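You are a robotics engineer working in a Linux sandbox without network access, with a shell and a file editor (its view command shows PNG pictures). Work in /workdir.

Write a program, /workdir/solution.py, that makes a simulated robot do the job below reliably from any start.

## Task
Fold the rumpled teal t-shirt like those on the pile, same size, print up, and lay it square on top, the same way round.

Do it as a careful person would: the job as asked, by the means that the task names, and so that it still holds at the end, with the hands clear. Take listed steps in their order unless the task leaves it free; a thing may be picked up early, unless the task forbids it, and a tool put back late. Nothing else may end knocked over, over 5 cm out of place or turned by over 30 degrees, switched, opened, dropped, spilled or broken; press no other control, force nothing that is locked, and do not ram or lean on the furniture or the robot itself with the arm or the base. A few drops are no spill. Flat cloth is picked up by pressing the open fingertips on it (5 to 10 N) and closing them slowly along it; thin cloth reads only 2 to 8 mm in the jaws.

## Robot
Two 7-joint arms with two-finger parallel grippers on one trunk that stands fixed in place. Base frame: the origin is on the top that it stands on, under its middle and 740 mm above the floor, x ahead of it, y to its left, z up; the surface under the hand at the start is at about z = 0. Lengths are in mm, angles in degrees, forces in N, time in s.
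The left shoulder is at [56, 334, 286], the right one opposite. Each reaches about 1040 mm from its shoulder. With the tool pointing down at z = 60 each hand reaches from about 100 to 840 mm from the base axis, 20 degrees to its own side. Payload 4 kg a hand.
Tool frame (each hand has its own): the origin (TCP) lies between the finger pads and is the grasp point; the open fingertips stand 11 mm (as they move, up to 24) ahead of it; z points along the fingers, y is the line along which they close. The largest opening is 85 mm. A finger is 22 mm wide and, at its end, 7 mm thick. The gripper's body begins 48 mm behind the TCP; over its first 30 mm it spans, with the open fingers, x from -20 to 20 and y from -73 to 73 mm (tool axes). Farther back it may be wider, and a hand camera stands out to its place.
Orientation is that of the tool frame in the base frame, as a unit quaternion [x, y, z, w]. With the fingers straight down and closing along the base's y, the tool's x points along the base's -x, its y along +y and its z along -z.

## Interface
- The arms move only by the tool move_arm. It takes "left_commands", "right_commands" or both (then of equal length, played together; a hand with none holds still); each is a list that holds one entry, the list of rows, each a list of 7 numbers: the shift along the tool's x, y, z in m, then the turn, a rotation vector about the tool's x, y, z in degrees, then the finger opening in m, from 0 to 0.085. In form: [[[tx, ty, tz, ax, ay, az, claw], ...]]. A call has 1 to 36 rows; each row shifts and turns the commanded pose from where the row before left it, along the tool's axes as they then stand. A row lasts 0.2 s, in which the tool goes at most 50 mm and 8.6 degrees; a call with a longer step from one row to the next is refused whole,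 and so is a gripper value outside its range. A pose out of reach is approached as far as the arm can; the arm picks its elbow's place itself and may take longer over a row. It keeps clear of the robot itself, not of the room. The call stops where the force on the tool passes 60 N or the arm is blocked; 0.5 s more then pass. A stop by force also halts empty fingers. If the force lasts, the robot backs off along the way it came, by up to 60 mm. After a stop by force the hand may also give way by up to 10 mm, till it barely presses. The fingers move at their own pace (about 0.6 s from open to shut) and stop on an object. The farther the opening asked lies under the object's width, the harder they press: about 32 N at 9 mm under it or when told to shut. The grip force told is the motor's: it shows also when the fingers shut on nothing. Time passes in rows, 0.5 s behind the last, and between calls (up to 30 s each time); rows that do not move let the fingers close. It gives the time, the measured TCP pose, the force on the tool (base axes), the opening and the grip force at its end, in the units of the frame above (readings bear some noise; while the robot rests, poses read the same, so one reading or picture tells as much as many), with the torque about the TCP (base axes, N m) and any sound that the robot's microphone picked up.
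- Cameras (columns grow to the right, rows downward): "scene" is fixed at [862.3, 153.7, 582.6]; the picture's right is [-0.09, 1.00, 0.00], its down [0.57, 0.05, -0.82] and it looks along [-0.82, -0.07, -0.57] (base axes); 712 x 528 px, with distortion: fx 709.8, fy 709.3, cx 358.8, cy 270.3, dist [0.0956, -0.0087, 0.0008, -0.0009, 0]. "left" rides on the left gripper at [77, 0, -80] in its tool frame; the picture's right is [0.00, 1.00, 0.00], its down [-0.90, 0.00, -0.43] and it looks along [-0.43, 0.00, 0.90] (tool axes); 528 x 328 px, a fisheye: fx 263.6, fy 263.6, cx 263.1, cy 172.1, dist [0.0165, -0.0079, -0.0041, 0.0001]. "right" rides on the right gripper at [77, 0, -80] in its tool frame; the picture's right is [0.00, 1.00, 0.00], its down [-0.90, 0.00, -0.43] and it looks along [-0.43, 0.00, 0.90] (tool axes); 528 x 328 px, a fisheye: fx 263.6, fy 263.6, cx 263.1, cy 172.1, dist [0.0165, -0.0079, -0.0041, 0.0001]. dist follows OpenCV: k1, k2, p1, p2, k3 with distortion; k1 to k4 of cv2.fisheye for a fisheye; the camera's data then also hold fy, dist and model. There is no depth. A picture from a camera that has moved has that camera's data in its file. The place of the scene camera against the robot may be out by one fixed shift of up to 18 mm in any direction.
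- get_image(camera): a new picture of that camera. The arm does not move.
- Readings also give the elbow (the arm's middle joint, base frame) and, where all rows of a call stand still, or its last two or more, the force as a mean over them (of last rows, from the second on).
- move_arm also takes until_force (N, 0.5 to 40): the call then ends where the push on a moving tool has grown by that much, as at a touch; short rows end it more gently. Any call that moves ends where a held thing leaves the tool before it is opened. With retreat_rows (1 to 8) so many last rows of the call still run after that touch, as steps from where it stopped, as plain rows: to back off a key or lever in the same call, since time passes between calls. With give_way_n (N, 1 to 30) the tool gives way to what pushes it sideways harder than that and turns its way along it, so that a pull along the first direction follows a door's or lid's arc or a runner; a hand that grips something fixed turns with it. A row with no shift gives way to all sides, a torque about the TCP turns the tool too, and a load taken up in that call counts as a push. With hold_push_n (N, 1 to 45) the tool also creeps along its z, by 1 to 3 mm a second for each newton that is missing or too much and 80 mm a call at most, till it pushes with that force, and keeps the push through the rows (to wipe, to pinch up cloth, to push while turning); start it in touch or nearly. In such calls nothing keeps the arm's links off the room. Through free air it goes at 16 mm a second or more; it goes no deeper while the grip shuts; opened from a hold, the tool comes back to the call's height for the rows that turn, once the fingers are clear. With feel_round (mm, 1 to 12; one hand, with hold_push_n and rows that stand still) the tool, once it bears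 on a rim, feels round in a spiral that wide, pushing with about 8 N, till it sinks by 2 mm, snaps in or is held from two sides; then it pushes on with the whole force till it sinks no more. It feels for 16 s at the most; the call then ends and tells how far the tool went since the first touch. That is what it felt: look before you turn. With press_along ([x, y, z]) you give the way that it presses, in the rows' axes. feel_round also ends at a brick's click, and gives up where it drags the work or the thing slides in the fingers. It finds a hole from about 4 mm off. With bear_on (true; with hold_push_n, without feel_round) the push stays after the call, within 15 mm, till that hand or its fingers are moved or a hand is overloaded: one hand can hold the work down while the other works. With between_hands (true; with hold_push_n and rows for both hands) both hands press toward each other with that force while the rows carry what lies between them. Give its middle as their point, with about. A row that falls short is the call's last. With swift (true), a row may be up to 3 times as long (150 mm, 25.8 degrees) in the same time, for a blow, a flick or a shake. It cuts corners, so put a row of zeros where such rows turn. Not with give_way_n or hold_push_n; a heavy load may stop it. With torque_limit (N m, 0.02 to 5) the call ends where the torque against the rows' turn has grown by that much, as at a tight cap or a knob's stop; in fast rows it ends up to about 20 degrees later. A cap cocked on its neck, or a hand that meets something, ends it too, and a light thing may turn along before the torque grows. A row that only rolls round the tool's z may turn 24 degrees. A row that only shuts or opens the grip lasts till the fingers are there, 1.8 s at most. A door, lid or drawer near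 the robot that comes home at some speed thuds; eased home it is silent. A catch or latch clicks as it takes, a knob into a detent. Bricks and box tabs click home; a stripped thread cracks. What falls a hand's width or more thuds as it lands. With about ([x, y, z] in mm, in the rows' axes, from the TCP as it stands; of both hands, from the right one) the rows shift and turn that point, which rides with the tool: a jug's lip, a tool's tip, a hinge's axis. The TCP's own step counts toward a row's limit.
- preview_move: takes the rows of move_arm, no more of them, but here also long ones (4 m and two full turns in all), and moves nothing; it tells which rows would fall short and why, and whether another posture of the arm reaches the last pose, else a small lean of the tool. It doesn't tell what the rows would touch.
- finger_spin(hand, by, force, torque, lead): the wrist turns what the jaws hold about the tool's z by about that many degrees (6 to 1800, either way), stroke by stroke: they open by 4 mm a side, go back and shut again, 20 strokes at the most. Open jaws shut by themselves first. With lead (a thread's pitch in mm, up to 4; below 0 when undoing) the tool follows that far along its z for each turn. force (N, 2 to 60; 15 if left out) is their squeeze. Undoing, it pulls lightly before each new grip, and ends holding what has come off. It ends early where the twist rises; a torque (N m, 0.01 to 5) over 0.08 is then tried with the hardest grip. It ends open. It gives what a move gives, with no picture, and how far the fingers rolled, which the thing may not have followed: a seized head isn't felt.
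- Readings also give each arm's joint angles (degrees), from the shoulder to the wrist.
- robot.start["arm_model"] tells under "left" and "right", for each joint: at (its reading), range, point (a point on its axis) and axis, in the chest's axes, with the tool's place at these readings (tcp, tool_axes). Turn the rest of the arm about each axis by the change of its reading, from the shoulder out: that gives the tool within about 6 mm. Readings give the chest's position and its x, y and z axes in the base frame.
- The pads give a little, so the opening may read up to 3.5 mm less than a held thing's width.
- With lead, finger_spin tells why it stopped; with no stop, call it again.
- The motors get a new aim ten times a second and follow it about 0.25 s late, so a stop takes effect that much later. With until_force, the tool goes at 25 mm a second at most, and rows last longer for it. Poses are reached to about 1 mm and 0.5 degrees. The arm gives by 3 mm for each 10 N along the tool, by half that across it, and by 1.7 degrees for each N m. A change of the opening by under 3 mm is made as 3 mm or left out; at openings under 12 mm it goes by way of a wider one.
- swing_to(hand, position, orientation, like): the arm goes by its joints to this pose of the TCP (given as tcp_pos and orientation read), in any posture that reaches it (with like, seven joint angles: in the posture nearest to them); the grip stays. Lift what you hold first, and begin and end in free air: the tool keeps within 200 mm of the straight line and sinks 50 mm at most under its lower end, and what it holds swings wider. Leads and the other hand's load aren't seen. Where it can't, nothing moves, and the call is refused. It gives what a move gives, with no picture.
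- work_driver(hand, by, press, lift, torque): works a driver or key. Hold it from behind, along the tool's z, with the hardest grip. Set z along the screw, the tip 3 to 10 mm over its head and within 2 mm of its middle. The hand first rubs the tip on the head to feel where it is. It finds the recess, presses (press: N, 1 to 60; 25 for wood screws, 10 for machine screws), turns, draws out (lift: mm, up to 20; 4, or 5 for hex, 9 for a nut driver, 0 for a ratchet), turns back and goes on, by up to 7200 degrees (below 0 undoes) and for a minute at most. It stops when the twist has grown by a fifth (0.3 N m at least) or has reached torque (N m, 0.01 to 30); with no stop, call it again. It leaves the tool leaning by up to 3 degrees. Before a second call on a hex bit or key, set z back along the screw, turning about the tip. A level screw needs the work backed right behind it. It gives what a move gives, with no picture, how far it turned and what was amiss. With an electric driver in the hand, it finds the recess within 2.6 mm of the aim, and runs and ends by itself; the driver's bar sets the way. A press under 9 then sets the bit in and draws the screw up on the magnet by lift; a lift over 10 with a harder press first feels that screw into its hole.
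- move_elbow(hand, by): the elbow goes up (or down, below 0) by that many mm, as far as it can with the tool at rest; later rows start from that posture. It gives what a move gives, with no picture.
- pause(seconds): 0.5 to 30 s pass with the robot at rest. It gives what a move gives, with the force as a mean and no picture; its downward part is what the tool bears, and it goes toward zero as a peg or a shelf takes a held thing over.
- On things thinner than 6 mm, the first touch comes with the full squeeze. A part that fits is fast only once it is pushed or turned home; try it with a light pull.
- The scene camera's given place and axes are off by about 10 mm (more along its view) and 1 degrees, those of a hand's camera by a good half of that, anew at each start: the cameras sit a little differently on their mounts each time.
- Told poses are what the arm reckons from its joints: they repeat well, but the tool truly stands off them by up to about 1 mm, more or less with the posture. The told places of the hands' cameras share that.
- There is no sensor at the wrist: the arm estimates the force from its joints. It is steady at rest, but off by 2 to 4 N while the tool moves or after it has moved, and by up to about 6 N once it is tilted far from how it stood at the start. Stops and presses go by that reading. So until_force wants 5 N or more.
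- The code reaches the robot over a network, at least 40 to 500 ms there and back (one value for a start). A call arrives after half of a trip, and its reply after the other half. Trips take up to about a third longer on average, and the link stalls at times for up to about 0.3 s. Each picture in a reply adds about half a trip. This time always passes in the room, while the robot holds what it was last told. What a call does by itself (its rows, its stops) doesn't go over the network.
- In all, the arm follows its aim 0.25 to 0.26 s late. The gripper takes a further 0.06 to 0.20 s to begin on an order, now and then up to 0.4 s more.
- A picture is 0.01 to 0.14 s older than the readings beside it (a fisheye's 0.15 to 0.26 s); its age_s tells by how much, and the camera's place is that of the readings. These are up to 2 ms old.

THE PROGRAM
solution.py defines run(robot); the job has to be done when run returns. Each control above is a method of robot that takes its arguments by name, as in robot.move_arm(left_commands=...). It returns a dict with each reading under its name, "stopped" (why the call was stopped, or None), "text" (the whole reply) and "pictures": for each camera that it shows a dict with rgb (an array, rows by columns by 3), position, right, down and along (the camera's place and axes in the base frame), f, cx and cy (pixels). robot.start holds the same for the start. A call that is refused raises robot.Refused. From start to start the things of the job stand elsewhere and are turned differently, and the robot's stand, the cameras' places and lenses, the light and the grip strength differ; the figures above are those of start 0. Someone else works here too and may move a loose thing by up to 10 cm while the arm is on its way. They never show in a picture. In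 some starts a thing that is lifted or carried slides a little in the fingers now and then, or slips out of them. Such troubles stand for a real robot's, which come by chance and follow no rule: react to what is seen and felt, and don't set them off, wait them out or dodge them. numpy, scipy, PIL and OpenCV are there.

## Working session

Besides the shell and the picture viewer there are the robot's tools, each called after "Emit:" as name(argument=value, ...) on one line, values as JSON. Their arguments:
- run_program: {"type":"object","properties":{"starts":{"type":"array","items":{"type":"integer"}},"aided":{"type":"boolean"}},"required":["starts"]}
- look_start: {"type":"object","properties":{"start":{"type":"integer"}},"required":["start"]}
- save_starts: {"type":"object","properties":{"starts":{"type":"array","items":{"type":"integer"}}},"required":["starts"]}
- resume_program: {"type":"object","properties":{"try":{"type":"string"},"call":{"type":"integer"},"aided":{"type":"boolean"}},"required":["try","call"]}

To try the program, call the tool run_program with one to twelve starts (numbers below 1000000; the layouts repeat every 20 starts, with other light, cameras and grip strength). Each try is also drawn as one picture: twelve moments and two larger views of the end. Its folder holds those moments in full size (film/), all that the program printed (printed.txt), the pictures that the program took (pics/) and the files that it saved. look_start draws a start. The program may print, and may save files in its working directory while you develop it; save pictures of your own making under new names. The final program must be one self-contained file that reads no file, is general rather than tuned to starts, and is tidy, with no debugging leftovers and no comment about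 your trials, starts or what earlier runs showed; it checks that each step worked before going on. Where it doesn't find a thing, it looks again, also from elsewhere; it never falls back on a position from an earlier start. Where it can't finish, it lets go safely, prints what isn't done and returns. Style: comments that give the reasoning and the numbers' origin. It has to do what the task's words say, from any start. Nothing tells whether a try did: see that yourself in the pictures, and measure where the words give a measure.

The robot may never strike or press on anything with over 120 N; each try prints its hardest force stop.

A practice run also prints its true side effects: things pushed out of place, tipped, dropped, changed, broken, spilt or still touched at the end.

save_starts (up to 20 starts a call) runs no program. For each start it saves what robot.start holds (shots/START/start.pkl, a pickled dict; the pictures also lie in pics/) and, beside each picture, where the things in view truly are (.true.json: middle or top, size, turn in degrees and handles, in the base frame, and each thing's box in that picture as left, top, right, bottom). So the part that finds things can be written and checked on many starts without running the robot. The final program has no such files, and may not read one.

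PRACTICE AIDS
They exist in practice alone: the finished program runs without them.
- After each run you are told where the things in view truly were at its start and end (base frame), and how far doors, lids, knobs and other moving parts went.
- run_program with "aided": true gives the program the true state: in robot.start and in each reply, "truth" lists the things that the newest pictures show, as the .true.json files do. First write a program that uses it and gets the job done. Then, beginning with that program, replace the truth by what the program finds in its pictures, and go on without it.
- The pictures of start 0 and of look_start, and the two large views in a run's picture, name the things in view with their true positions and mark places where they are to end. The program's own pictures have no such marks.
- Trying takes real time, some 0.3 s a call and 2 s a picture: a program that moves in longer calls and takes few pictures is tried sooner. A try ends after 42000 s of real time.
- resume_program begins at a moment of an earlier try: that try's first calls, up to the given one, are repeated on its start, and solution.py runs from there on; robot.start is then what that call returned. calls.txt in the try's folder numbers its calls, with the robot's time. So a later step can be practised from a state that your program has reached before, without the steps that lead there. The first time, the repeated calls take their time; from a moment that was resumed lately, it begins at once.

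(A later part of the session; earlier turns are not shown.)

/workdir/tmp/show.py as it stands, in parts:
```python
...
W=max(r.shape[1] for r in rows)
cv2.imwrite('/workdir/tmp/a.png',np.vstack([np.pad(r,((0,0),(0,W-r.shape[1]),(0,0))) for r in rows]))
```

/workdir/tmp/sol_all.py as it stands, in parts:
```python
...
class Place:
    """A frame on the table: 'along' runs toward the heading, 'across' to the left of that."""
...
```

Emit:
run_program(starts=[0,1,2,3,4,5,6,7,8,9,10,11], aided=true)

```text
start 0: the program ran to its end; ended at 514 s after 181 calls; force stops 0; side effects: none; picture: runs/014_start0/film.png
truly, at the start (base frame, mm): toddler t-shirt middle [400.0, 119.0, 26.0], its own corners (two of the hem, then the upper outer ends) [[383.0, 126.0, 1.0], [413.0, 67.0, 1.0], [432.0, 29.0, 5.0], [339.0, 196.0, 1.0]], the middle of its top edge [393.0, 4.0, 1.0], 24% lying open; folded toddler t-shirt middle [341.0, 417.0, 52.0], turned 77.0 degrees; folded toddler t-shirt middle [332.0, 427.0, 31.0], turned 78.0 degrees; folded toddler t-shirt middle [337.0, 419.0, 10.0], turned 76.0 degrees
truly, at the end (base frame, mm): toddler t-shirt middle [401.0, 13.0, 7.0], its own corners (two of the hem, then the upper outer ends) [[505.0, -241.0, 15.0], [473.0, 40.0, 14.0], [500.0, 228.0, 18.0], [196.0, -78.0, 11.0]], the middle of its top edge [310.0, 153.0, 2.0], 62% lying open; size sign middle [-50.0, 520.0, 45.0], turned 90.0 degrees; folded toddler t-shirt middle [341.0, 417.0, 52.0], turned 77.0 degrees

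start 1: the program ran to its end; ended at 591 s after 181 calls; force stops 0; side effects: none; picture: runs/014_start1/film.png
truly, at the start (base frame, mm): toddler t-shirt middle [292.0, 15.0, 26.0], its own corners (two of the hem, then the upper outer ends) [[279.0, 29.0, 1.0], [283.0, -38.0, 1.0], [287.0, -80.0, 5.0], [267.0, 110.0, 1.0]], the middle of its top edge [240.0, -88.0, 1.0], 24% lying open; folded toddler t-shirt middle [536.0, 292.0, 52.0], turned 37.0 degrees; folded toddler t-shirt middle [535.0, 305.0, 31.0], turned 38.0 degrees; folded toddler t-shirt middle [536.0, 298.0, 10.0], turned 36.0 degrees; size sign middle [332.0, 686.0, 45.0], turned 45.0 degrees
truly, at the end (base frame, mm): toddler t-shirt middle [224.0, 341.0, 14.0], its own corners (two of the hem, then the upper outer ends) [[284.0, 120.0, 5.0], [274.0, 265.0, 13.0], [300.0, 560.0, 17.0], [199.0, 179.0, 27.0]], the middle of its top edge [271.0, 431.0, 24.0], 41% lying open; size sign middle [332.0, 686.0, 45.0], turned 45.0 degrees

start 2: the program ran to its end; ended at 434 s after 147 calls; force stops 0; side effects: none; picture: runs/014_start2/film.png
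truly, at the start (base frame, mm): toddler t-shirt middle [371.0, -247.0, 26.0], its own corners (two of the hem, then the upper outer ends) [[352.0, -249.0, 1.0], [407.0, -287.0, 1.0], [442.0, -310.0, 5.0], [280.0, -209.0, 1.0]], the middle of its top edge [420.0, -352.0, 1.0], 24% lying open; folded toddler t-shirt middle [364.0, 133.0, 52.0], turned 62.0 degrees; folded toddler t-shirt middle [358.0, 135.0, 31.0], turned 63.0 degrees; folded toddler t-shirt middle [361.0, 128.0, 10.0], turned 60.0 degrees
truly, at the end (base frame, mm): toddler t-shirt middle [257.0, -322.0, 6.0], its own corners (two of the hem, then the upper outer ends) [[55.0, -125.0, 9.0], [350.0, -169.0, 19.0], [363.0, -515.0, 20.0], [363.0, -208.0, 1.0]], the middle of its top edge [343.0, -459.0, 2.0], 56% lying open

start 3: the program ran to its end; ended at 621 s after 208 calls; force stops 0; side effects: none; picture: runs/014_start3/film.png
truly, at the start (base frame, mm): toddler t-shirt middle [290.0, -35.0, 26.0], its own corners (two of the hem, then the upper outer ends) [[286.0, -17.0, 1.0], [257.0, -77.0, 1.0], [240.0, -116.0, 5.0], [313.0, 61.0, 1.0]], the middle of its top edge [195.0, -100.0, 1.0], 23% lying open; folded toddler t-shirt middle [600.0, 193.0, 52.0], turned 43.0 degrees; folded toddler t-shirt middle [594.0, 203.0, 31.0], turned 45.0 degrees; folded toddler t-shirt middle [596.0, 196.0, 10.0], turned 42.0 degrees
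truly, at the end (base frame, mm): toddler t-shirt middle [594.0, 190.0, 76.0], its own corners (two of the hem, then the upper outer ends) [[463.0, 177.0, 54.0], [585.0, 255.0, 67.0], [532.0, 196.0, 82.0], [578.0, 264.0, 63.0]], the middle of its top edge [517.0, 279.0, 52.0], 31% lying open; size sign middle [332.0, 545.0, 45.0], turned 45.0 degrees

start 4: the program ran to its end; ended at 521 s after 190 calls; force stops 0; side effects: none; picture: runs/014_start4/film.png
truly, at the start (base frame, mm): toddler t-shirt middle [385.0, -39.0, 26.0], its own corners (two of the hem, then the upper outer ends) [[375.0, -23.0, 1.0], [367.0, -89.0, 1.0], [363.0, -131.0, 5.0], [376.0, 60.0, 1.0]], the middle of its top edge [316.0, -131.0, 1.0], 24% lying open; folded toddler t-shirt middle [607.0, 280.0, 52.0], turned 29.0 degrees; folded toddler t-shirt middle [607.0, 292.0, 31.0], turned 30.0 degrees; folded toddler t-shirt middle [604.0, 282.0, 10.0], turned 28.0 degrees
truly, at the end (base frame, mm): toddler t-shirt middle [306.0, 69.0, 5.0], its own corners (two of the hem, then the upper outer ends) [[315.0, 300.0, 20.0], [539.0, 147.0, 13.0], [428.0, -168.0, 6.0], [59.0, 143.0, 1.0]], the middle of its top edge [187.0, -76.0, 2.0], 93% lying open; size sign middle [403.0, 615.0, 45.0], turned 45.0 degrees

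start 5: the program ran to its end; ended at 148 s after 44 calls; force stops 0; side effects: none; picture: runs/014_start5/film.png
truly, at the start (base frame, mm): toddler t-shirt middle [349.0, -6.0, 26.0], its own corners (two of the hem, then the upper outer ends) [[341.0, 11.0, 1.0], [327.0, -54.0, 1.0], [318.0, -95.0, 5.0], [351.0, 93.0, 1.0]], the middle of its top edge [271.0, -90.0, 1.0], 24% lying open; folded toddler t-shirt middle [531.0, 169.0, 52.0], turned 27.0 degrees; folded toddler t-shirt middle [531.0, 180.0, 31.0], turned 28.0 degrees; folded toddler t-shirt middle [528.0, 170.0, 10.0], turned 26.0 degrees
truly, at the end (base frame, mm): toddler t-shirt middle [-40.0, -184.0, 14.0], its own corners (two of the hem, then the upper outer ends) [[-31.0, -262.0, 2.0], [138.0, -178.0, 2.0], [137.0, -135.0, 1.0], [-241.0, -274.0, 29.0]], the middle of its top edge [-78.0, -124.0, 2.0], 37% lying open; size sign middle [367.0, 580.0, 45.0], turned 45.0 degrees

start 6: the program ran to its end; ended at 943 s after 303 calls; force stops 3, the hardest at 94 N; side effects: none; picture: runs/014_start6/film.png
truly, at the start (base frame, mm): toddler t-shirt middle [340.0, -6.0, 26.0], its own corners (two of the hem, then the upper outer ends) [[339.0, 13.0, 1.0], [301.0, -42.0, 1.0], [278.0, -77.0, 5.0], [378.0, 86.0, 1.0]], the middle of its top edge [237.0, -55.0, 1.0], 24% lying open; folded toddler t-shirt middle [545.0, 284.0, 52.0], turned 46.0 degrees; folded toddler t-shirt middle [536.0, 293.0, 31.0], turned 48.0 degrees; folded toddler t-shirt middle [540.0, 285.0, 10.0], turned 45.0 degrees; size sign middle [367.0, 651.0, 45.0], turned 45.0 degrees
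truly, at the end (base frame, mm): toddler t-shirt middle [229.0, 68.0, 10.0], its own corners (two of the hem, then the upper outer ends) [[263.0, -202.0, 9.0], [295.0, 77.0, 13.0], [188.0, 294.0, 3.0], [207.0, 100.0, 7.0]], the middle of its top edge [271.0, 207.0, 2.0], 44% lying open; size sign middle [371.0, 656.0, 45.0], turned 44.0 degrees

start 7: the program ran to its end; ended at 921 s after 325 calls; force stops 0; side effects: none; picture: runs/014_start7/film.png
truly, at the start (base frame, mm): toddler t-shirt middle [423.0, 83.0, 26.0], its own corners (two of the hem, then the upper outer ends) [[415.0, 100.0, 1.0], [399.0, 35.0, 1.0], [390.0, -6.0, 5.0], [427.0, 182.0, 1.0]], the middle of its top edge [344.0, 0.0, 1.0], 24% lying open; folded toddler t-shirt middle [646.0, 324.0, 52.0], turned 55.0 degrees; folded toddler t-shirt middle [634.0, 329.0, 31.0], turned 56.0 degrees; folded toddler t-shirt middle [635.0, 321.0, 10.0], turned 53.0 degrees
truly, at the end (base frame, mm): toddler t-shirt middle [319.0, 269.0, 15.0], its own corners (two of the hem, then the upper outer ends) [[377.0, 339.0, 2.0], [316.0, 543.0, 11.0], [307.0, 210.0, 17.0], [266.0, 43.0, 10.0]], the middle of its top edge [337.0, 197.0, 2.0], 40% lying open; size sign middle [438.0, 651.0, 45.0], turned 45.0 degrees

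start 8: the program ran to its end; ended at 530 s after 189 calls; force stops 0; side effects: none; picture: runs/014_start8/film.png
truly, at the start (base frame, mm): toddler t-shirt middle [344.0, 97.0, 26.0], its own corners (two of the hem, then the upper outer ends) [[340.0, 116.0, 1.0], [311.0, 55.0, 1.0], [294.0, 17.0, 5.0], [368.0, 193.0, 1.0]], the middle of its top edge [250.0, 32.0, 1.0], 24% lying open; folded toddler t-shirt middle [590.0, 339.0, 52.0], turned 26.0 degrees; folded toddler t-shirt middle [590.0, 350.0, 31.0], turned 27.0 degrees; folded toddler t-shirt middle [586.0, 340.0, 10.0], turned 24.0 degrees
truly, at the end (base frame, mm): toddler t-shirt middle [584.0, 345.0, 71.0], its own corners (two of the hem, then the upper outer ends) [[484.0, 360.0, 11.0], [616.0, 455.0, 52.0], [522.0, 374.0, 75.0], [537.0, 415.0, 43.0]], the middle of its top edge [561.0, 435.0, 33.0], 29% lying open; size sign middle [403.0, 686.0, 45.0], turned 45.0 degrees

start 9: the program ran to its end; ended at 519 s after 182 calls; force stops 0; side effects: none; picture: runs/014_start9/film.png
truly, at the start (base frame, mm): toddler t-shirt middle [284.0, 31.0, 26.0], its own corners (two of the hem, then the upper outer ends) [[278.0, 49.0, 1.0], [255.0, -14.0, 1.0], [242.0, -54.0, 5.0], [298.0, 129.0, 1.0]], the middle of its top edge [196.0, -43.0, 1.0], 24% lying open; folded toddler t-shirt middle [590.0, 300.0, 52.0], turned 39.0 degrees; folded toddler t-shirt middle [587.0, 311.0, 31.0], turned 40.0 degrees; folded toddler t-shirt middle [589.0, 304.0, 10.0], turned 38.0 degrees
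truly, at the end (base frame, mm): toddler t-shirt middle [301.0, 137.0, 4.0], its own corners (two of the hem, then the upper outer ends) [[178.0, -100.0, 2.0], [39.0, 161.0, 17.0], [276.0, 399.0, 10.0], [511.0, -25.0, 8.0]], the middle of its top edge [449.0, 223.0, 2.0], 94% lying open; size sign middle [371.0, 654.0, 45.0], turned 45.0 degrees

start 10: the program ran to its end; ended at 495 s after 188 calls; force stops 0; side effects: kids sign tipped; picture: runs/014_start10/film.png
truly, at the start (base frame, mm): toddler t-shirt middle [394.0, -32.0, 26.0], its own corners (two of the hem, then the upper outer ends) [[385.0, -15.0, 1.0], [371.0, -80.0, 1.0], [363.0, -122.0, 5.0], [394.0, 67.0, 1.0]], the middle of its top edge [317.0, -117.0, 1.0], 24% lying open; folded toddler t-shirt middle [631.0, 258.0, 52.0], turned 71.0 degrees; folded toddler t-shirt middle [625.0, 266.0, 31.0], turned 72.0 degrees; folded toddler t-shirt middle [629.0, 259.0, 10.0], turned 70.0 degrees
truly, at the end (base frame, mm): toddler t-shirt middle [636.0, 261.0, 76.0], its own corners (two of the hem, then the upper outer ends) [[550.0, 203.0, 73.0], [591.0, 340.0, 71.0], [563.0, 246.0, 70.0], [618.0, 304.0, 71.0]], the middle of its top edge [516.0, 286.0, 52.0], 31% lying open; size sign middle [359.0, 657.0, 15.0], turned 52.0 degrees

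start 11: the program ran to its end; ended at 493 s after 181 calls; force stops 0; side effects: none; picture: runs/014_start11/film.png
truly, at the start (base frame, mm): toddler t-shirt middle [370.0, 72.0, 26.0], its own corners (two of the hem, then the upper outer ends) [[357.0, 85.0, 1.0], [362.0, 19.0, 1.0], [366.0, -23.0, 5.0], [343.0, 166.0, 1.0]], the middle of its top edge [320.0, -32.0, 1.0], 24% lying open; folded toddler t-shirt middle [618.0, 352.0, 52.0], turned 37.0 degrees; folded toddler t-shirt middle [618.0, 365.0, 31.0], turned 38.0 degrees; folded toddler t-shirt middle [619.0, 358.0, 10.0], turned 35.0 degrees
truly, at the end (base frame, mm): toddler t-shirt middle [289.0, 308.0, 10.0], its own corners (two of the hem, then the upper outer ends) [[200.0, 84.0, 8.0], [251.0, 228.0, 11.0], [285.0, 589.0, 6.0], [399.0, 131.0, 9.0]], the middle of its top edge [380.0, 349.0, 3.0], 53% lying open; size sign middle [403.0, 686.0, 45.0], turned 45.0 degrees
```

```bash
cd /workdir && cat > tmp/lg.sh <<'EOF'
# short log: bash tmp/lg.sh RUN START...
r=$1; shift
for s in "$@"; do echo "== $s"; f=$(find runs/${r}_start$s -name log.txt); grep -v '^  #' $f | grep -v '^LOOK\|^SURVEY' | sed 's/Place(origin=array(//; s/array(//g; s/heading=//' | sed -E 's/([0-9]\.[0-9])[0-9]+/\1/g; s/\.0\b//g' | cut -c1-${W:-170}; done
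EOF
ls runs/014_start0; bash tmp/lg.sh 014 0 1 2 3 4 5
```

```text
calls.txt
film
film.png
log.txt
o01.pkl
o01.png
o02.pkl
o02.png
o03.pkl
o03.png
o04.pkl
o04.png
o05.pkl
o05.png
o06.pkl
o06.png
o07.pkl
o07.png
o08.pkl
o08.png
o09.pkl
o09.png
pics
printed.txt
solution.py
survey.pkl
== 0
fit 261 [703.5, 233. ]), 220.1) stray 0 missing 95112 [[0, 0], [0.7, 0]] False area 34120 len 267
HANDLE draw_out call 27 0.8 0.1 {'right': ([421, 6], [348, -464, 10])}
fit 308 [ 479.8, -444.7]), 101.6) stray 40 missing 79468 [[0, 0.5], [0, 0]] False area 50920 len 447.9
HANDLE draw_out call 45 0.2 0.1 {'right': ([341, -57], [348, 208, 10])}
fit 282 [470.4, 141.8]), 258.5) stray 1560 missing 79508 [[0, 0], [0, 0.4]] False area 52836 len 489.9
HANDLE spread call 63 0 0 {'right': ([400, -248], [508, -222, 10]), 'left': ([346, 192], [508, 222, 10])}
fit 461 [341.8, 134.2]), 303.1) stray 976 missing 44060 [[0, 0.5], [0, 0.2]] False area 87920 len 499.2
HANDLE draw_out call 81 0.5 0.1 {'right': ([402, -232], [300, -496, 10])}
fit 227 [ 203.1, -370.7]), 66.1) stray 3944 missing 74972 [[0, 0], [0, 0.4]] False area 59112 len 516.4
HANDLE spread call 99 0.1 0 {'left': ([352, -15], [508, 225, 10]), 'right': ([298, -481], [508, -225, 10])}
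fit 534 [592.5, 165.7]), 229.6) stray 180 missing 47428 [[0, 0], [0.7, 0.1]] False area 85672 len 482.9
HANDLE draw_out call 117 0.4 0.1 {'right': ([506, -216], [300, -496, 10])}
fit 334 [  70.4, -193.4]), 342.8) stray 7032 missing 61092 [[0.4, 0], [0.5, 0]] True area 79736 len 516.2
HANDLE spread call 135 0.2 0.1 {'right': ([304, -489], [508, -225, 10]), 'left': ([300, -19], [508, 225, 10])}
fit 742 [588.2, 151.9]), 226.8) stray 0 missing 46264 [[0.2, 0], [0.8, 0.2]] False area 87708 len 480.2
HANDLE draw_out call 153 0.3 0.1 {'right': ([492, 222], [316, -496, 10])}
fit 250 [ 484.5, -426. ]), 101.5) stray 1260 missing 86956 [[0, 0.2], [0, 0]] True area 44680 len 517.1
HANDLE spread call 171 0.1 0.1 {'right': ([325, -479], [508, -225, 10]), 'left': ([443, -25], [508, 225, 10])}
Not done: the shirt would not lie flat
== 1
fit 259 [614.6,  -8. ]), 196) stray 12 missing 96288 [[0, 0], [0.7, 0]] False area 33152 len 262.9
HANDLE draw_out call 27 0.2 0 {'left': ([267, -97], [220, 576, 10])}
fit 325 [-80.8, 343.6]), 2.1) stray 0 missing 77672 [[0.5, 0], [0.1, 0]] False area 51320 len 460.9
HANDLE spread call 45 6.8 2.5 {'right': ([221, 157], [263, -154, 10]), 'left': ([219, 571], [-15, 154, 10])}
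the arms can't follow the planned way
fit 320 [-81.8, 345.4]), 1.7) stray 0 missing 77900 [[0.5, 0], [0.1, 0]] False area 51248 len 460.2
HANDLE draw_out call 68 2.5 0.1 {'right': ([221, 158], [236, -160, 10])}
fit 377 [365.3, -99.4]), 107.4) stray 612 missing 66220 [[0, 0.4], [0, 0]] False area 65516 len 507
HANDLE spread call 86 5.7 2.1 {'left': ([372, 290], [-27, 167, 10]), 'right': ([230, -150], [275, -167, 10])}
the arms can't follow the planned way
fit 379 [365.9, -99.5]), 107.8) stray 588 missing 66172 [[0, 0.4], [0, 0]] False area 65252 len 508.2
HANDLE draw_out call 99 0.2 0 {'left': ([229, -149], [220, 576, 10])}
fit 283 [317.1, 116.2]), 85.2) stray 2848 missing 76140 [[0, 0.8], [0, 0]] False area 57572 len 487.7
HANDLE spread call 117 4.2 0.8 {'right': ([289, 133], [271, -163, 10]), 'left': ([221, 567], [-23, 163, 10])}
the arms can't follow the planned way
fit 289 [316.3, 116.4]), 85) stray 2788 missing 76616 [[0, 0.8], [0, 0]] False area 57328 len 485.6
HANDLE draw_out call 140 2 0.1 {'right': ([295, 137], [236, -160, 10])}
fit 319 [139.2, 207.7]), 317.6) stray 448 missing 67588 [[0, 0.6], [0.5, 0]] False area 63048 len 474
HANDLE spread call 158 6.5 1.5 {'right': ([238, -144], [266, -158, 10]), 'left': ([248, 280], [-18, 158, 10])}
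the arms can't follow the planned way
fit 316 [140. , 208.1]), 317.5) stray 424 missing 67684 [[0, 0.6], [0.5, 0]] False area 62904 len 473.9
HANDLE draw_out call 171 0.2 0.1 {'left': ([243, -147], [236, 560, 10])}
Not done: the shirt would not lie flat
== 2
fit 267 [585.1,  -6.3]), 248.5) stray 0 missing 96692 [[0, 0], [0.7, 0]] False area 32220 len 263.3
HANDLE draw_out call 27 0.2 0 {'right': ([439, -337], [44, -656, 10])}
fit 298 [ 159. , -708.7]), 73) stray 32 missing 79020 [[0, 0.5], [0, 0]] False area 51000 len 449.6
HANDLE draw_out call 45 6.9 0.4 {'left': ([233, -302], [444, -112, 10])}
fit 294 [ 536.2, -217.8]), 243.6) stray 2300 missing 79104 [[0, 0], [0, 0.4]] False area 54288 len 491.1
HANDLE spread call 63 0.2 0 {'right': ([330, -555], [283, -528, 10]), 'left': ([440, -125], [61, -144, 10])}
a pinch came up empty
fit 269 [ 536.7, -214.5]), 243.8) stray 1832 missing 78664 [[0, 0], [0, 0.4]] False area 54100 len 474.1
HANDLE draw_out call 79 0.2 0.1 {'right': ([437, -135], [156, 0, 10])}
fit 299 [298.2,   5.9]), 285.5) stray 1404 missing 75328 [[0, 0], [0, 0.4]] False area 57116 len 494.8
HANDLE spread call 97 0.2 0 {'right': ([422, -375], [284, -531, 10]), 'left': ([166, -5], [60, -141, 10])}
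fit 427 [ 236.9, -147.2]), 262.6) stray 496 missing 51064 [[0, 0.1], [0, 0.4]] False area 80576 len 499.4
no end of the shirt is within reach
fit 423 [ 236.3, -146.9]), 262.8) stray 488 missing 51036 [[0, 0.1], [0, 0.4]] False area 80432 len 499
no end of the shirt is within reach
fit 425 [ 235.7, -146.8]), 262.8) stray 484 missing 51288 [[0, 0.1], [0, 0.4]] False area 80316 len 498.7
no end of the shirt is within reach
fit 425 [ 236.4, -146.6]), 262.7) stray 476 missing 51100 [[0, 0.1], [0, 0.4]] False area 80428 len 499.3
no end of the shirt is within reach
Not done: the shirt would not lie flat
== 3
fit 268 [ 560.3, -212.3]), 167) stray 0 missing 96124 [[0, 0], [0.8, 0]] False area 32952 len 263.2
HANDLE draw_out call 27 0.2 0 {'left': ([313, 71], [460, 544, 10])}
fit 432 [676.3, 247.2]), 161.5) stray 160 missing 70816 [[0.2, 0], [0.7, 0]] False area 60748 len 462.5
HANDLE spread call 45 0.3 0.1 {'right': ([311, 159], [82, -120, 10]), 'left': ([459, 547], [326, 216, 10])}
fit 511 [64.4, 21.7]), 1.1) stray 0 missing 47864 [[0, 0], [0.7, 0.4]] True area 83340 len 455.6
HANDLE lay_flat call 63 1.6 0.6 {'left': ([383, -190], [79, -130, 10]), 'right': ([101, -108], [371, -225, 10])}
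   REFUSED swing_to it found no way there; nothing moved
fit 1042 [ 464.2, -169.6]), 138.6) stray 0 missing 4200 [[0.8, 0.1], [0.8, 0.2]] False area 132640 len 488.9
HANDLE draw_out call 81 0.2 0 {'left': ([379, 198], [460, 544, 10])}
fit 538 [649.1, 201.3]), 155.4) stray 916 missing 67088 [[0.8, 0], [0.5, 0]] False area 66856 len 490.5
HANDLE spread call 99 0.4 0 {'left': ([457, 533], [334, 227, 10]), 'right': ([279, 129], [74, -131, 10])}
fit 866 [ 469.9, -142.2]), 143.7) stray 100 missing 16636 [[0.3, 0.8], [0.3, 0.9]] False area 121328 len 514.7
HANDLE lay_flat call 117 9.2 2.7 {'right': ([329, 216], [79, 162, 10]), 'left': ([535, -26], [371, 257, 10])}
   REFUSED swing_to it found no way there; nothing moved
fit 1139 [461.5, 152.7]), 213.2) stray 40 missing 1352 [[0.6, 0.8], [0.6, 0.9]] False area 136924 len 516.4
HANDLE fold_over call 135 0 0 {'right': ([333, -188], [188, 24, 13]), 'left': ([517, 30], [458, 117, 13])}
fold 1 1120 [460.4, 157.4]), 213.8) stray 0 missing 252
HANDLE fold_over call 152 0.5 0.1 {'right': ([75, 163], [218, -60, 13]), 'left': ([377, 249], [422, 178, 13])}
fold -1 1005 [463.4, 156.5]), 214) stray 0 missing 92
HANDLE fold_over call 169 0.5 0.1 {'right': ([477, 91], [193, -101, 28]), 'left': ([408, 194], [122, 1, 28])}
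packet Box(origin=[205.9, -19.6]), 214, length=212.5, width=172.6, top=20) [205.5 -85.2] [422.1  90. ]
HANDLE fold_over call 186 2.9 0.7 {'left': ([307, -26], [699, 178, 78]), 'right': ([238, 77], [611, 91, 78])}
== 4
fit 262 [ 698.7, -117.4]), 186.1) stray 0 missing 95552 [[0, 0], [0.7, 0]] False area 33552 len 265.3
HANDLE draw_out call 27 0.3 0.1 {'left': ([340, -145], [316, 480, 10])}
fit 309 [ 20. , 244.5]), 3.1) stray 0 missing 77772 [[0.6, 0], [0.1, 0]] False area 51380 len 458.5
HANDLE spread call 45 1 0.1 {'right': ([341, 71], [116, -85, 10]), 'left': ([311, 479], [356, 245, 10])}
a pinch came up empty
fit 306 [ 21.1, 246.8]), 2.3) stray 0 missing 77464 [[0.6, 0], [0, 0]] False area 51704 len 446.2
HANDLE draw_out call 71 2.5 0.2 {'right': ([339, 81], [268, -240, 10])}
fit 229 [ 389.6, -231.3]), 104.4) stray 3632 missing 66444 [[0, 0.5], [0, 0]] True area 68992 len 491.8
HANDLE spread call 89 0.5 0.1 {'right': ([264, -238], [106, -100, 10]), 'left': ([304, 204], [366, 260, 10])}
fit 422 [ 308.2, -108.7]), 94) stray 1092 missing 53664 [[0, 0.5], [0, 0.3]] True area 78876 len 482.5
HANDLE draw_out call 107 0.2 0 {'left': ([433, 216], [316, 480, 10])}
fit 461 [615.7, 259.4]), 181) stray 2284 missing 69384 [[0.3, 0], [0.5, 0]] True area 66836 len 513.9
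HANDLE spread call 125 0.3 0.1 {'right': ([370, 0], [104, -102, 10]), 'left': ([314, 464], [368, 262, 10])}
fit 764 [71.5, 19.1]), 7.3) stray 0 missing 45748 [[0.1, 0], [0.8, 0.4]] False area 88360 len 479.2
HANDLE lay_flat call 143 1 0.1 {'right': ([409, -158], [71, 147, 10]), 'left': ([117, -100], [337, 301, 10])}
fit 982 [448.4, 238.8]), 230) stray 0 missing 3356 [[0.6, 0.2], [0.8, 0.4]] False area 134268 len 509.5
HANDLE lay_flat call 161 1.8 0.2 {'right': ([77, 145], [71, 147, 10]), 'left': ([325, 305], [337, 301, 10])}
fit 1044 [450. , 235.1]), 229.2) stray 0 missing 5508 [[0.7, 0.7], [0.8, 0.7]] False area 129924 len 502.2
HANDLE lay_flat call 179 1.7 0.2 {'right': ([81, 147], [71, 147, 10]), 'left': ([343, 301], [337, 301, 10])}
   REFUSED swing_to it found no way there; nothing moved
Not done: the shirt would not lie flat
== 5
fit 263 [ 652.3, -118.9]), 179.9) stray 16 missing 95600 [[0, 0], [0.7, 0]] False area 33600 len 265
HANDLE draw_out call 27 0.2 0 {'right': ([348, 102], [-244, -256, 10])}
   REFUSED swing_to it found no way there; nothing moved
Not done: the left arm can't get there: it found no way there; nothing moved
```

```bash
cd /workdir && cat > tmp/om.py <<'EOF'
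# montage of the looks: python3 tmp/om.py RUN SIZE start[:a-b] ...
import sys,glob,cv2,numpy as np
run=sys.argv[1]; size=int(sys.argv[2]); ims=[]; rows=[]
cols=max(1,1900//size)
for a in sys.argv[3:]:
    s,_,rg=a.partition(':'); fs=sorted(glob.glob(f'/workdir/runs/{run}_start{s}/o[0-9][0-9].png'))
    if rg:
        want=set()
        for part in rg.split(','):
            lo,_,hi=part.partition('-'); want|=set(range(int(lo),int(hi or lo)+1))
        fs=[f for f in fs if int(f[-6:-4]) in want]
    for f in fs:
        im=cv2.resize(cv2.imread(f),(size,size),interpolation=cv2.INTER_AREA if size<440 else cv2.INTER_CUBIC); cv2.putText(im,f'{s}:{f[-6:-4]}',(3,16),0,0.55,(0,255,255),2); ims.append(im)
cols=min(cols,len(ims))
while len(ims)%cols: ims.append(np.zeros_like(ims[0]))
cv2.imwrite('/workdir/tmp/a.png',np.vstack([np.hstack(ims[i:i+cols]) for i in range(0,len(ims),cols)]))
EOF
python3 tmp/om.py 014 310 0 3 4
```

```text
(no output)
```

View /workdir/tmp/a.png

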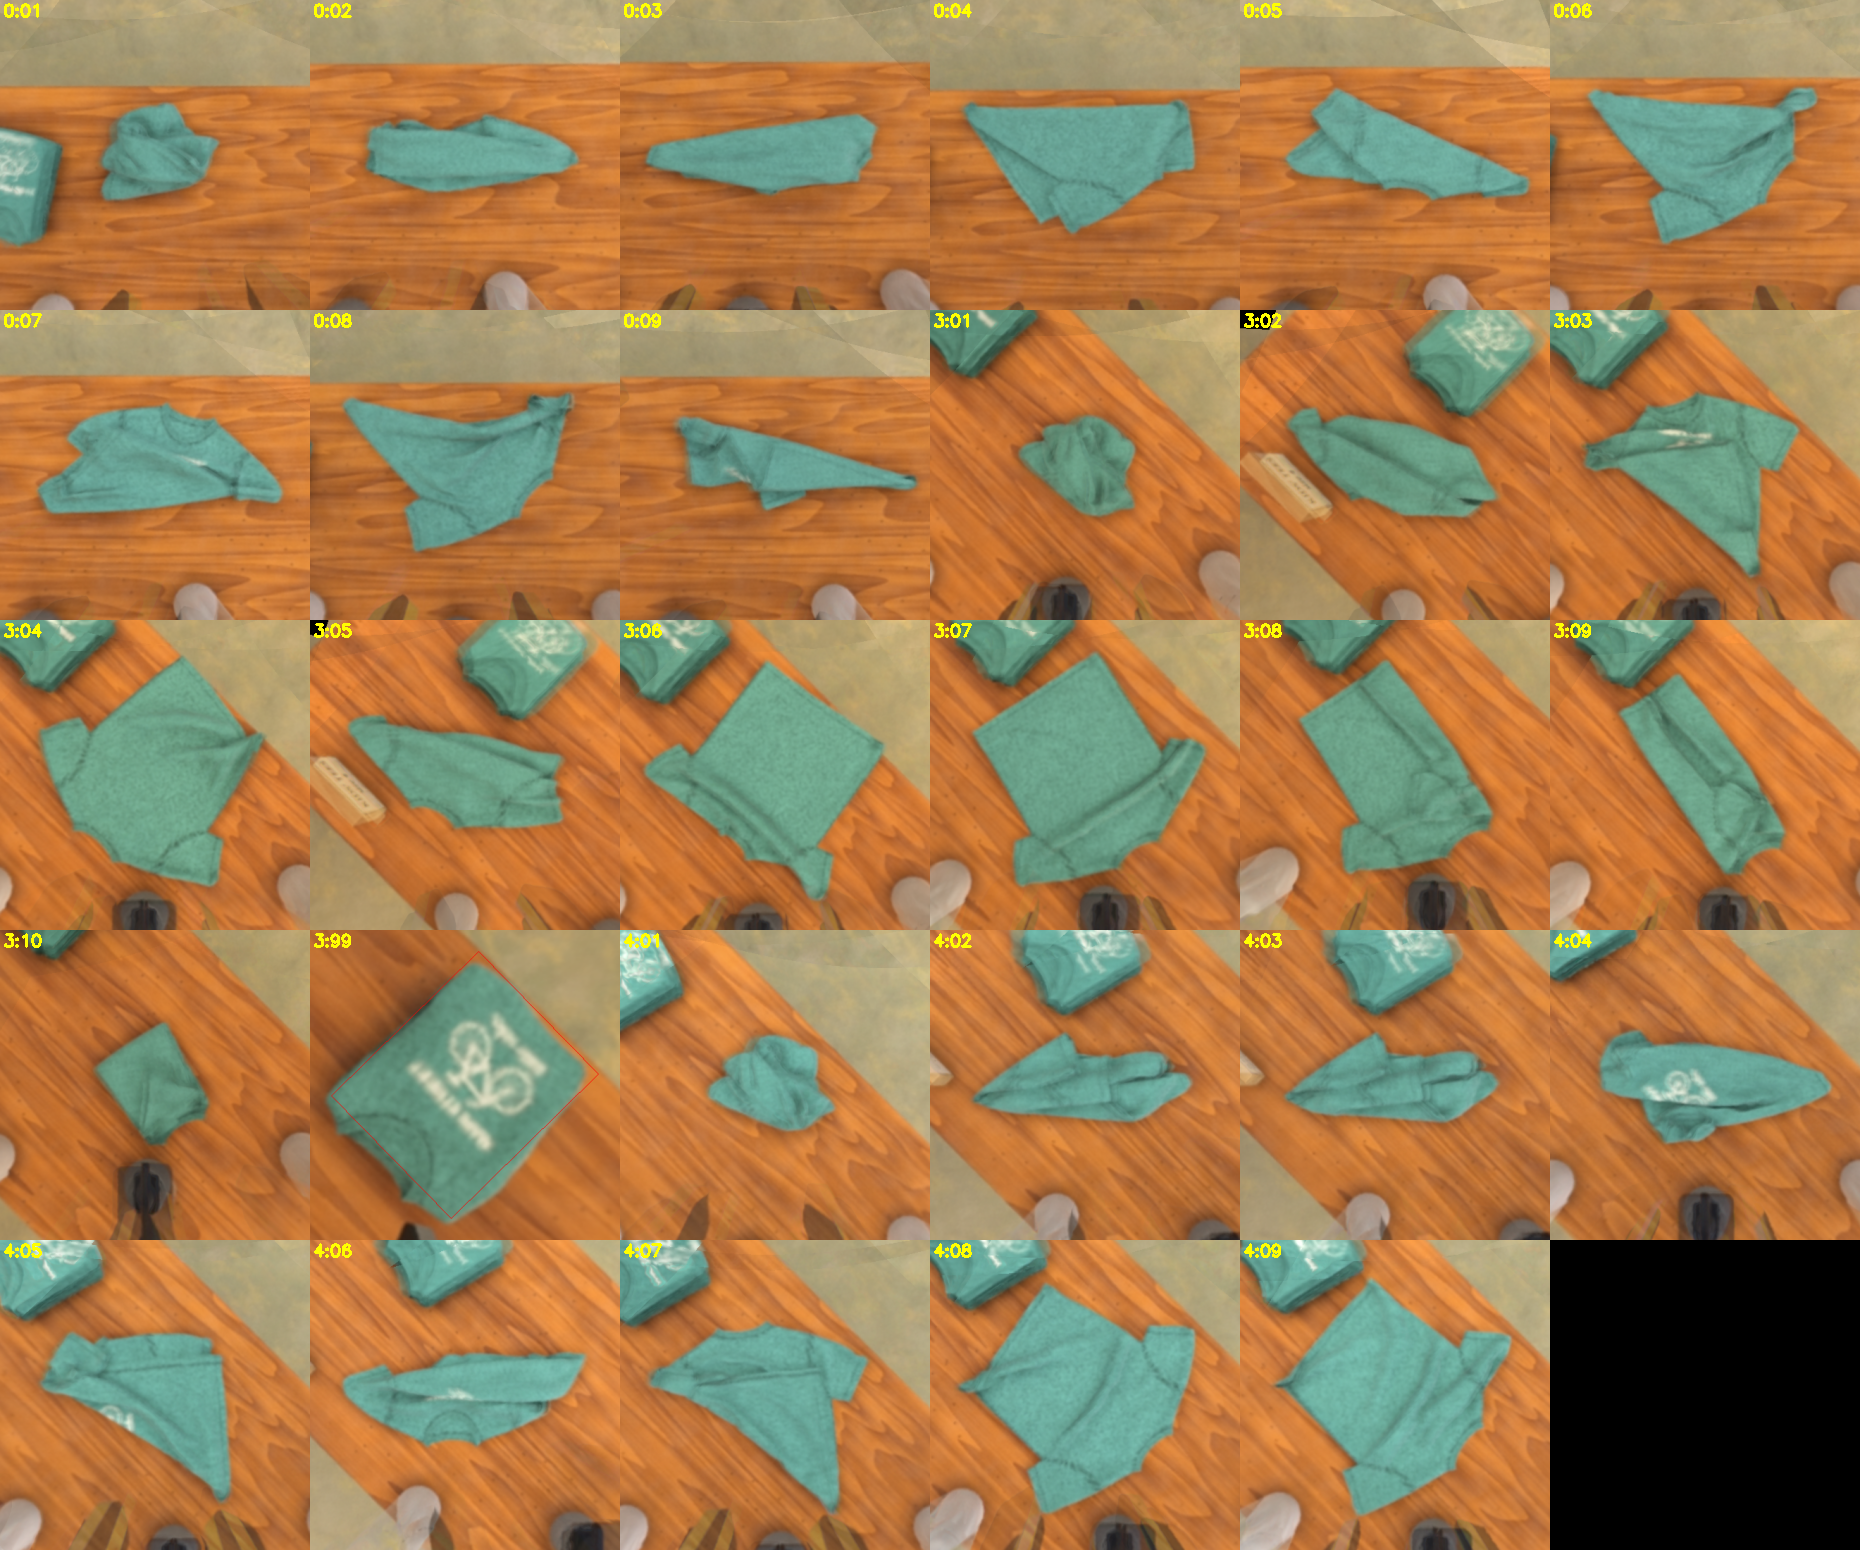

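```bash
cd /workdir && W=130 bash tmp/lg.sh 014 6 7 8 9 10 11 | sed 's/^fit \([0-9]*\) .*stray/fit \1 stray/; s/^HANDLE \([a-z_]*\) call \([0-9]*\) .*/ > \1 \2/' | tr '\n' ';' | sed 's/;fit/\nfit/g; s/;==/\n==/g; s/;fold/\nfold/g'; python3 tmp/om.py 014 236 6 7 8 9
```

```text
== 6
fit 269 stray 0 missing 95652 [[0, 0], [0.7, 0]] False area 33604 len 265.6; > draw_out 27
fit 311 stray 1992 missing 62008 [[0.5, 0], [0.8, 0]] False area 70284 len 474.9; > spread 45
fit 826 stray 160 missing 24080 [[0.3, 0.9], [0.2, 0.7]] False area 113008 len 510.4; > lay_flat 63
fit 1231 stray 216 missing 960 [[0.5, 0.8], [0.8, 0.8]] False area 139468 len 510.3; > fold_over 81
fold 1 1130 [67., 15.]), 24.2) stray 0 missing 444; > fold_over 98
fold -1 925 [64.3, 10.9]), 25.2) stray 132 missing 116;the hands can't reach the next fold
fit 415 stray 560 missing 60240 [[0, 0], [0, 0.8]] False area 71880 len 435.8; > draw_out 125
fit 289 stray 1692 missing 71168 [[0, 0.4], [0, 0]] True area 62404 len 467.8; > spread 143;a pinch came up empty
fit 287 stray 1688 missing 70892 [[0, 0.4], [0, 0]] True area 62372 len 467.5; > draw_out 169;a pinch came up empty
fit 286 stray 1624 missing 71368 [[0, 0.4], [0, 0]] True area 62388 len 467.8; > spread 195;a pinch came up empty
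fit 288 stray 1664 missing 70556 [[0, 0.4], [0, 0]] True area 62656 len 467.8; > draw_out 221
fit 316 stray 732 missing 65140 [[0, 0.3], [0.6, 0]] False area 67668 len 501.5; > spread 239;the arms can't follow the planned way
fit 296 stray 2552 missing 69960 [[0.1, 0], [0.7, 0]] False area 68000 len 502; > draw_out 252
fit 322 stray 1460 missing 81536 [[0, 0.4], [0, 0]] False area 50244 len 485.4; > spread 270;the arms can't follow the planned way
fit 318 stray 1320 missing 81416 [[0, 0.4], [0, 0]] False area 49832 len 484.6; > draw_out 293;Not done: the shirt would not lie flat
== 7
fit 266 stray 0 missing 95532 [[0, 0], [0.7, 0]] False area 33708 len 265.6; > draw_out 27
fit 355 stray 16 missing 74800 [[0.4, 0], [0.3, 0]] False area 54184 len 459.5; > spread 45
fit 770 stray 0 missing 39652 [[0, 0.4], [0.5, 0.8]] False area 95916 len 504.7; > draw_out 63
fit 326 stray 840 missing 67600 [[0, 0.4], [0, 0]] False area 64416 len 484.9; > spread 81
fit 769 stray 64 missing 43540 [[0.7, 0.9], [0, 0.3]] False area 90800 len 477.5; > lay_flat 99
fit 1284 stray 192 missing 32 [[0.5, 0.8], [0.7, 0.8]] False area 142628 len 512.3; > fold_over 117
fold 1 1192 [145.2,  17.8]), 29.6) stray 0 missing 4; > fold_over 134
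fold -1 1059 [144.5,  15.8]), 30.6) stray 0 missing 0; > fold_over 151;   REFUSED swing_to it found no way there; nothing moved;the right arm can't get there: it found no way there; nothing moved
fit 407 stray 1760 missing 61832 [[0, 0.9], [0, 0]] False area 72676 len 445.7; > draw_out 162;a pinch came up empty
fit 416 stray 1300 missing 61628 [[0, 0.9], [0, 0]] False area 72256 len 444.1; > draw_out 188
fit 300 stray 24 missing 81684 [[0, 0], [0, 0.5]] True area 47432 len 441.9; > draw_out 206
fit 380 stray 168 missing 56144 [[0, 0], [0, 0.9]] True area 75176 len 474.1; > spread 224
fit 697 stray 16 missing 47340 [[0.1, 0.8], [0, 0.5]] True area 86788 len 501.6; > draw_out 242
fit 531 stray 0 missing 42260 [[0.8, 0], [0, 0.7]] True area 90444 len 510.5; > spread 260
fit 770 stray 0 missing 47152 [[0.8, 0.3], [0.2, 0]] False area 86636 len 479.5; > draw_out 278
fit 460 stray 0 missing 71096 [[0.7, 0], [0, 0.6]] False area 60652 len 504.7; > spread 296
fit 766 stray 0 missing 45932 [[0.8, 0.3], [0.2, 0]] False area 88200 len 479.5; > draw_out 314;Not done: the shirt would not lie flat
== 8
fit 262 stray 24 missing 96004 [[0, 0], [0.8, 0]] False area 33616 len 264.1; > draw_out 27
fit 317 stray 192 missing 70736 [[0, 0.2], [0.6, 0]] False area 60396 len 476.4; > spread 45
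fit 421 stray 36 missing 84388 [[0.3, 0], [0, 0]] False area 46172 len 416.1; > draw_out 63
fit 296 stray 580 missing 76588 [[0, 0], [0, 0.4]] False area 53668 len 467.5; > spread 81
fit 661 stray 80 missing 44052 [[0, 0.1], [0.6, 0.5]] False area 90064 len 481.2; > lay_flat 99
fit 1278 stray 444 missing 0 [[0.6, 0.7], [0.5, 0.9]] False area 146976 len 527.5; > fold_over 117
fold 1 1173 [452.1, 244.8]), 223.2) stray 28 missing 0; > fold_over 134;   REFUSED swing_to it found no way there; nothing moved
fold -1 1050 [452.4, 249.4]), 223.6) stray 0 missing 0; > fold_over 151;packet Box(origin=[224.1,  35. ]), 223.6, length=215.4, width=174.6, top=20) [204.9 -90.2] [424.5  85.5]; > fold_over 168
== 9
fit 261 stray 4 missing 96080 [[0, 0], [0.7, 0]] False area 33220 len 264.4; > draw_out 27
fit 341 stray 376 missing 67920 [[0.2, 0], [0, 0.9]] False area 63248 len 469.1; > spread 45
fit 381 stray 0 missing 76948 [[0, 0.6], [0, 0]] False area 53044 len 471.5; > draw_out 63
fit 332 stray 112 missing 78248 [[0, 0.4], [0, 0]] False area 53008 len 485.8; > spread 81
fit 392 stray 0 missing 80644 [[0, 0.5], [0, 0]] False area 49656 len 467; > draw_out 99
fit 295 stray 28 missing 78604 [[0, 0.5], [0, 0]] False area 52676 len 485.7; > spread 117
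fit 363 stray 8 missing 78972 [[0, 0.4], [0, 0]] False area 51440 len 470.5; > draw_out 135
fit 369 stray 0 missing 79240 [[0.4, 0], [0, 0.9]] False area 50656 len 497.2; > spread 153
fit 915 stray 128 missing 20780 [[0.6, 0], [0.6, 0.5]] True area 118068 len 493.7; > lay_flat 171;   REFUSED swing_to it found no way there; nothing moved;Not done: the shirt would not lie flat
== 10
fit 263 stray 12 missing 95284 [[0, 0], [0.7, 0]] False area 33980 len 266.3; > draw_out 27
fit 328 stray 0 missing 75796 [[0.6, 0], [0.1, 0]] False area 53196 len 459.6; > spread 45
fit 491 stray 0 missing 56484 [[0, 0.8], [0, 0.4]] False area 74100 len 428.3; > draw_out 63
fit 353 stray 276 missing 53192 [[0.9, 0], [0, 0.4]] True area 78156 len 500.4; > spread 81
fit 849 stray 4 missing 33100 [[0.6, 0], [0.7, 0.4]] True area 103248 len 486.3; > lay_flat 99
fit 1293 stray 0 missing 668 [[0.9, 0.7], [0.9, 0.9]] False area 136964 len 506; > fold_over 117
fold 1 1155 [80.6,  9. ]), 20.5) stray 0 missing 284; > fold_over 134
fold -1 923 [82.1,  3.7]), 21.1) stray 0 missing 256; > fold_over 151;packet Box(origin=[369.4, 115.2]), 21.1, length=220.9, width=187.9, top=20) [197.4 -94.2] [424.8  95. ]; > fold_over 168
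== 11
fit 260 stray 24 missing 95292 [[0, 0], [0.7, 0]] False area 34040 len 265.8; > draw_out 27
fit 379 stray 12 missing 77100 [[0.3, 0], [0.3, 0]] False area 53004 len 463.4; > spread 45
fit 760 stray 132 missing 41924 [[0, 0.5], [0.5, 0.7]] False area 93280 len 503.7; > draw_out 63
fit 281 stray 956 missing 79712 [[0, 0.4], [0, 0]] False area 51716 len 476.8; > spread 81
fit 469 stray 0 missing 60680 [[0.9, 0], [0, 0.4]] False area 69564 len 498.6; > draw_out 99
fit 275 stray 3944 missing 75716 [[0.7, 0], [0.4, 0]] False area 61428 len 527.9; > spread 117
fit 762 stray 0 missing 47256 [[0.4, 0], [0.8, 0.1]] False area 86380 len 484; > draw_out 135
fit 379 stray 3904 missing 59920 [[0.6, 0], [0.1, 0]] True area 77744 len 495.1; > spread 153
fit 803 stray 0 missing 38928 [[0.5, 0], [0.7, 0.2]] True area 95320 len 493.2; > draw_out 171;Not done: the shirt would not lie flat;
```

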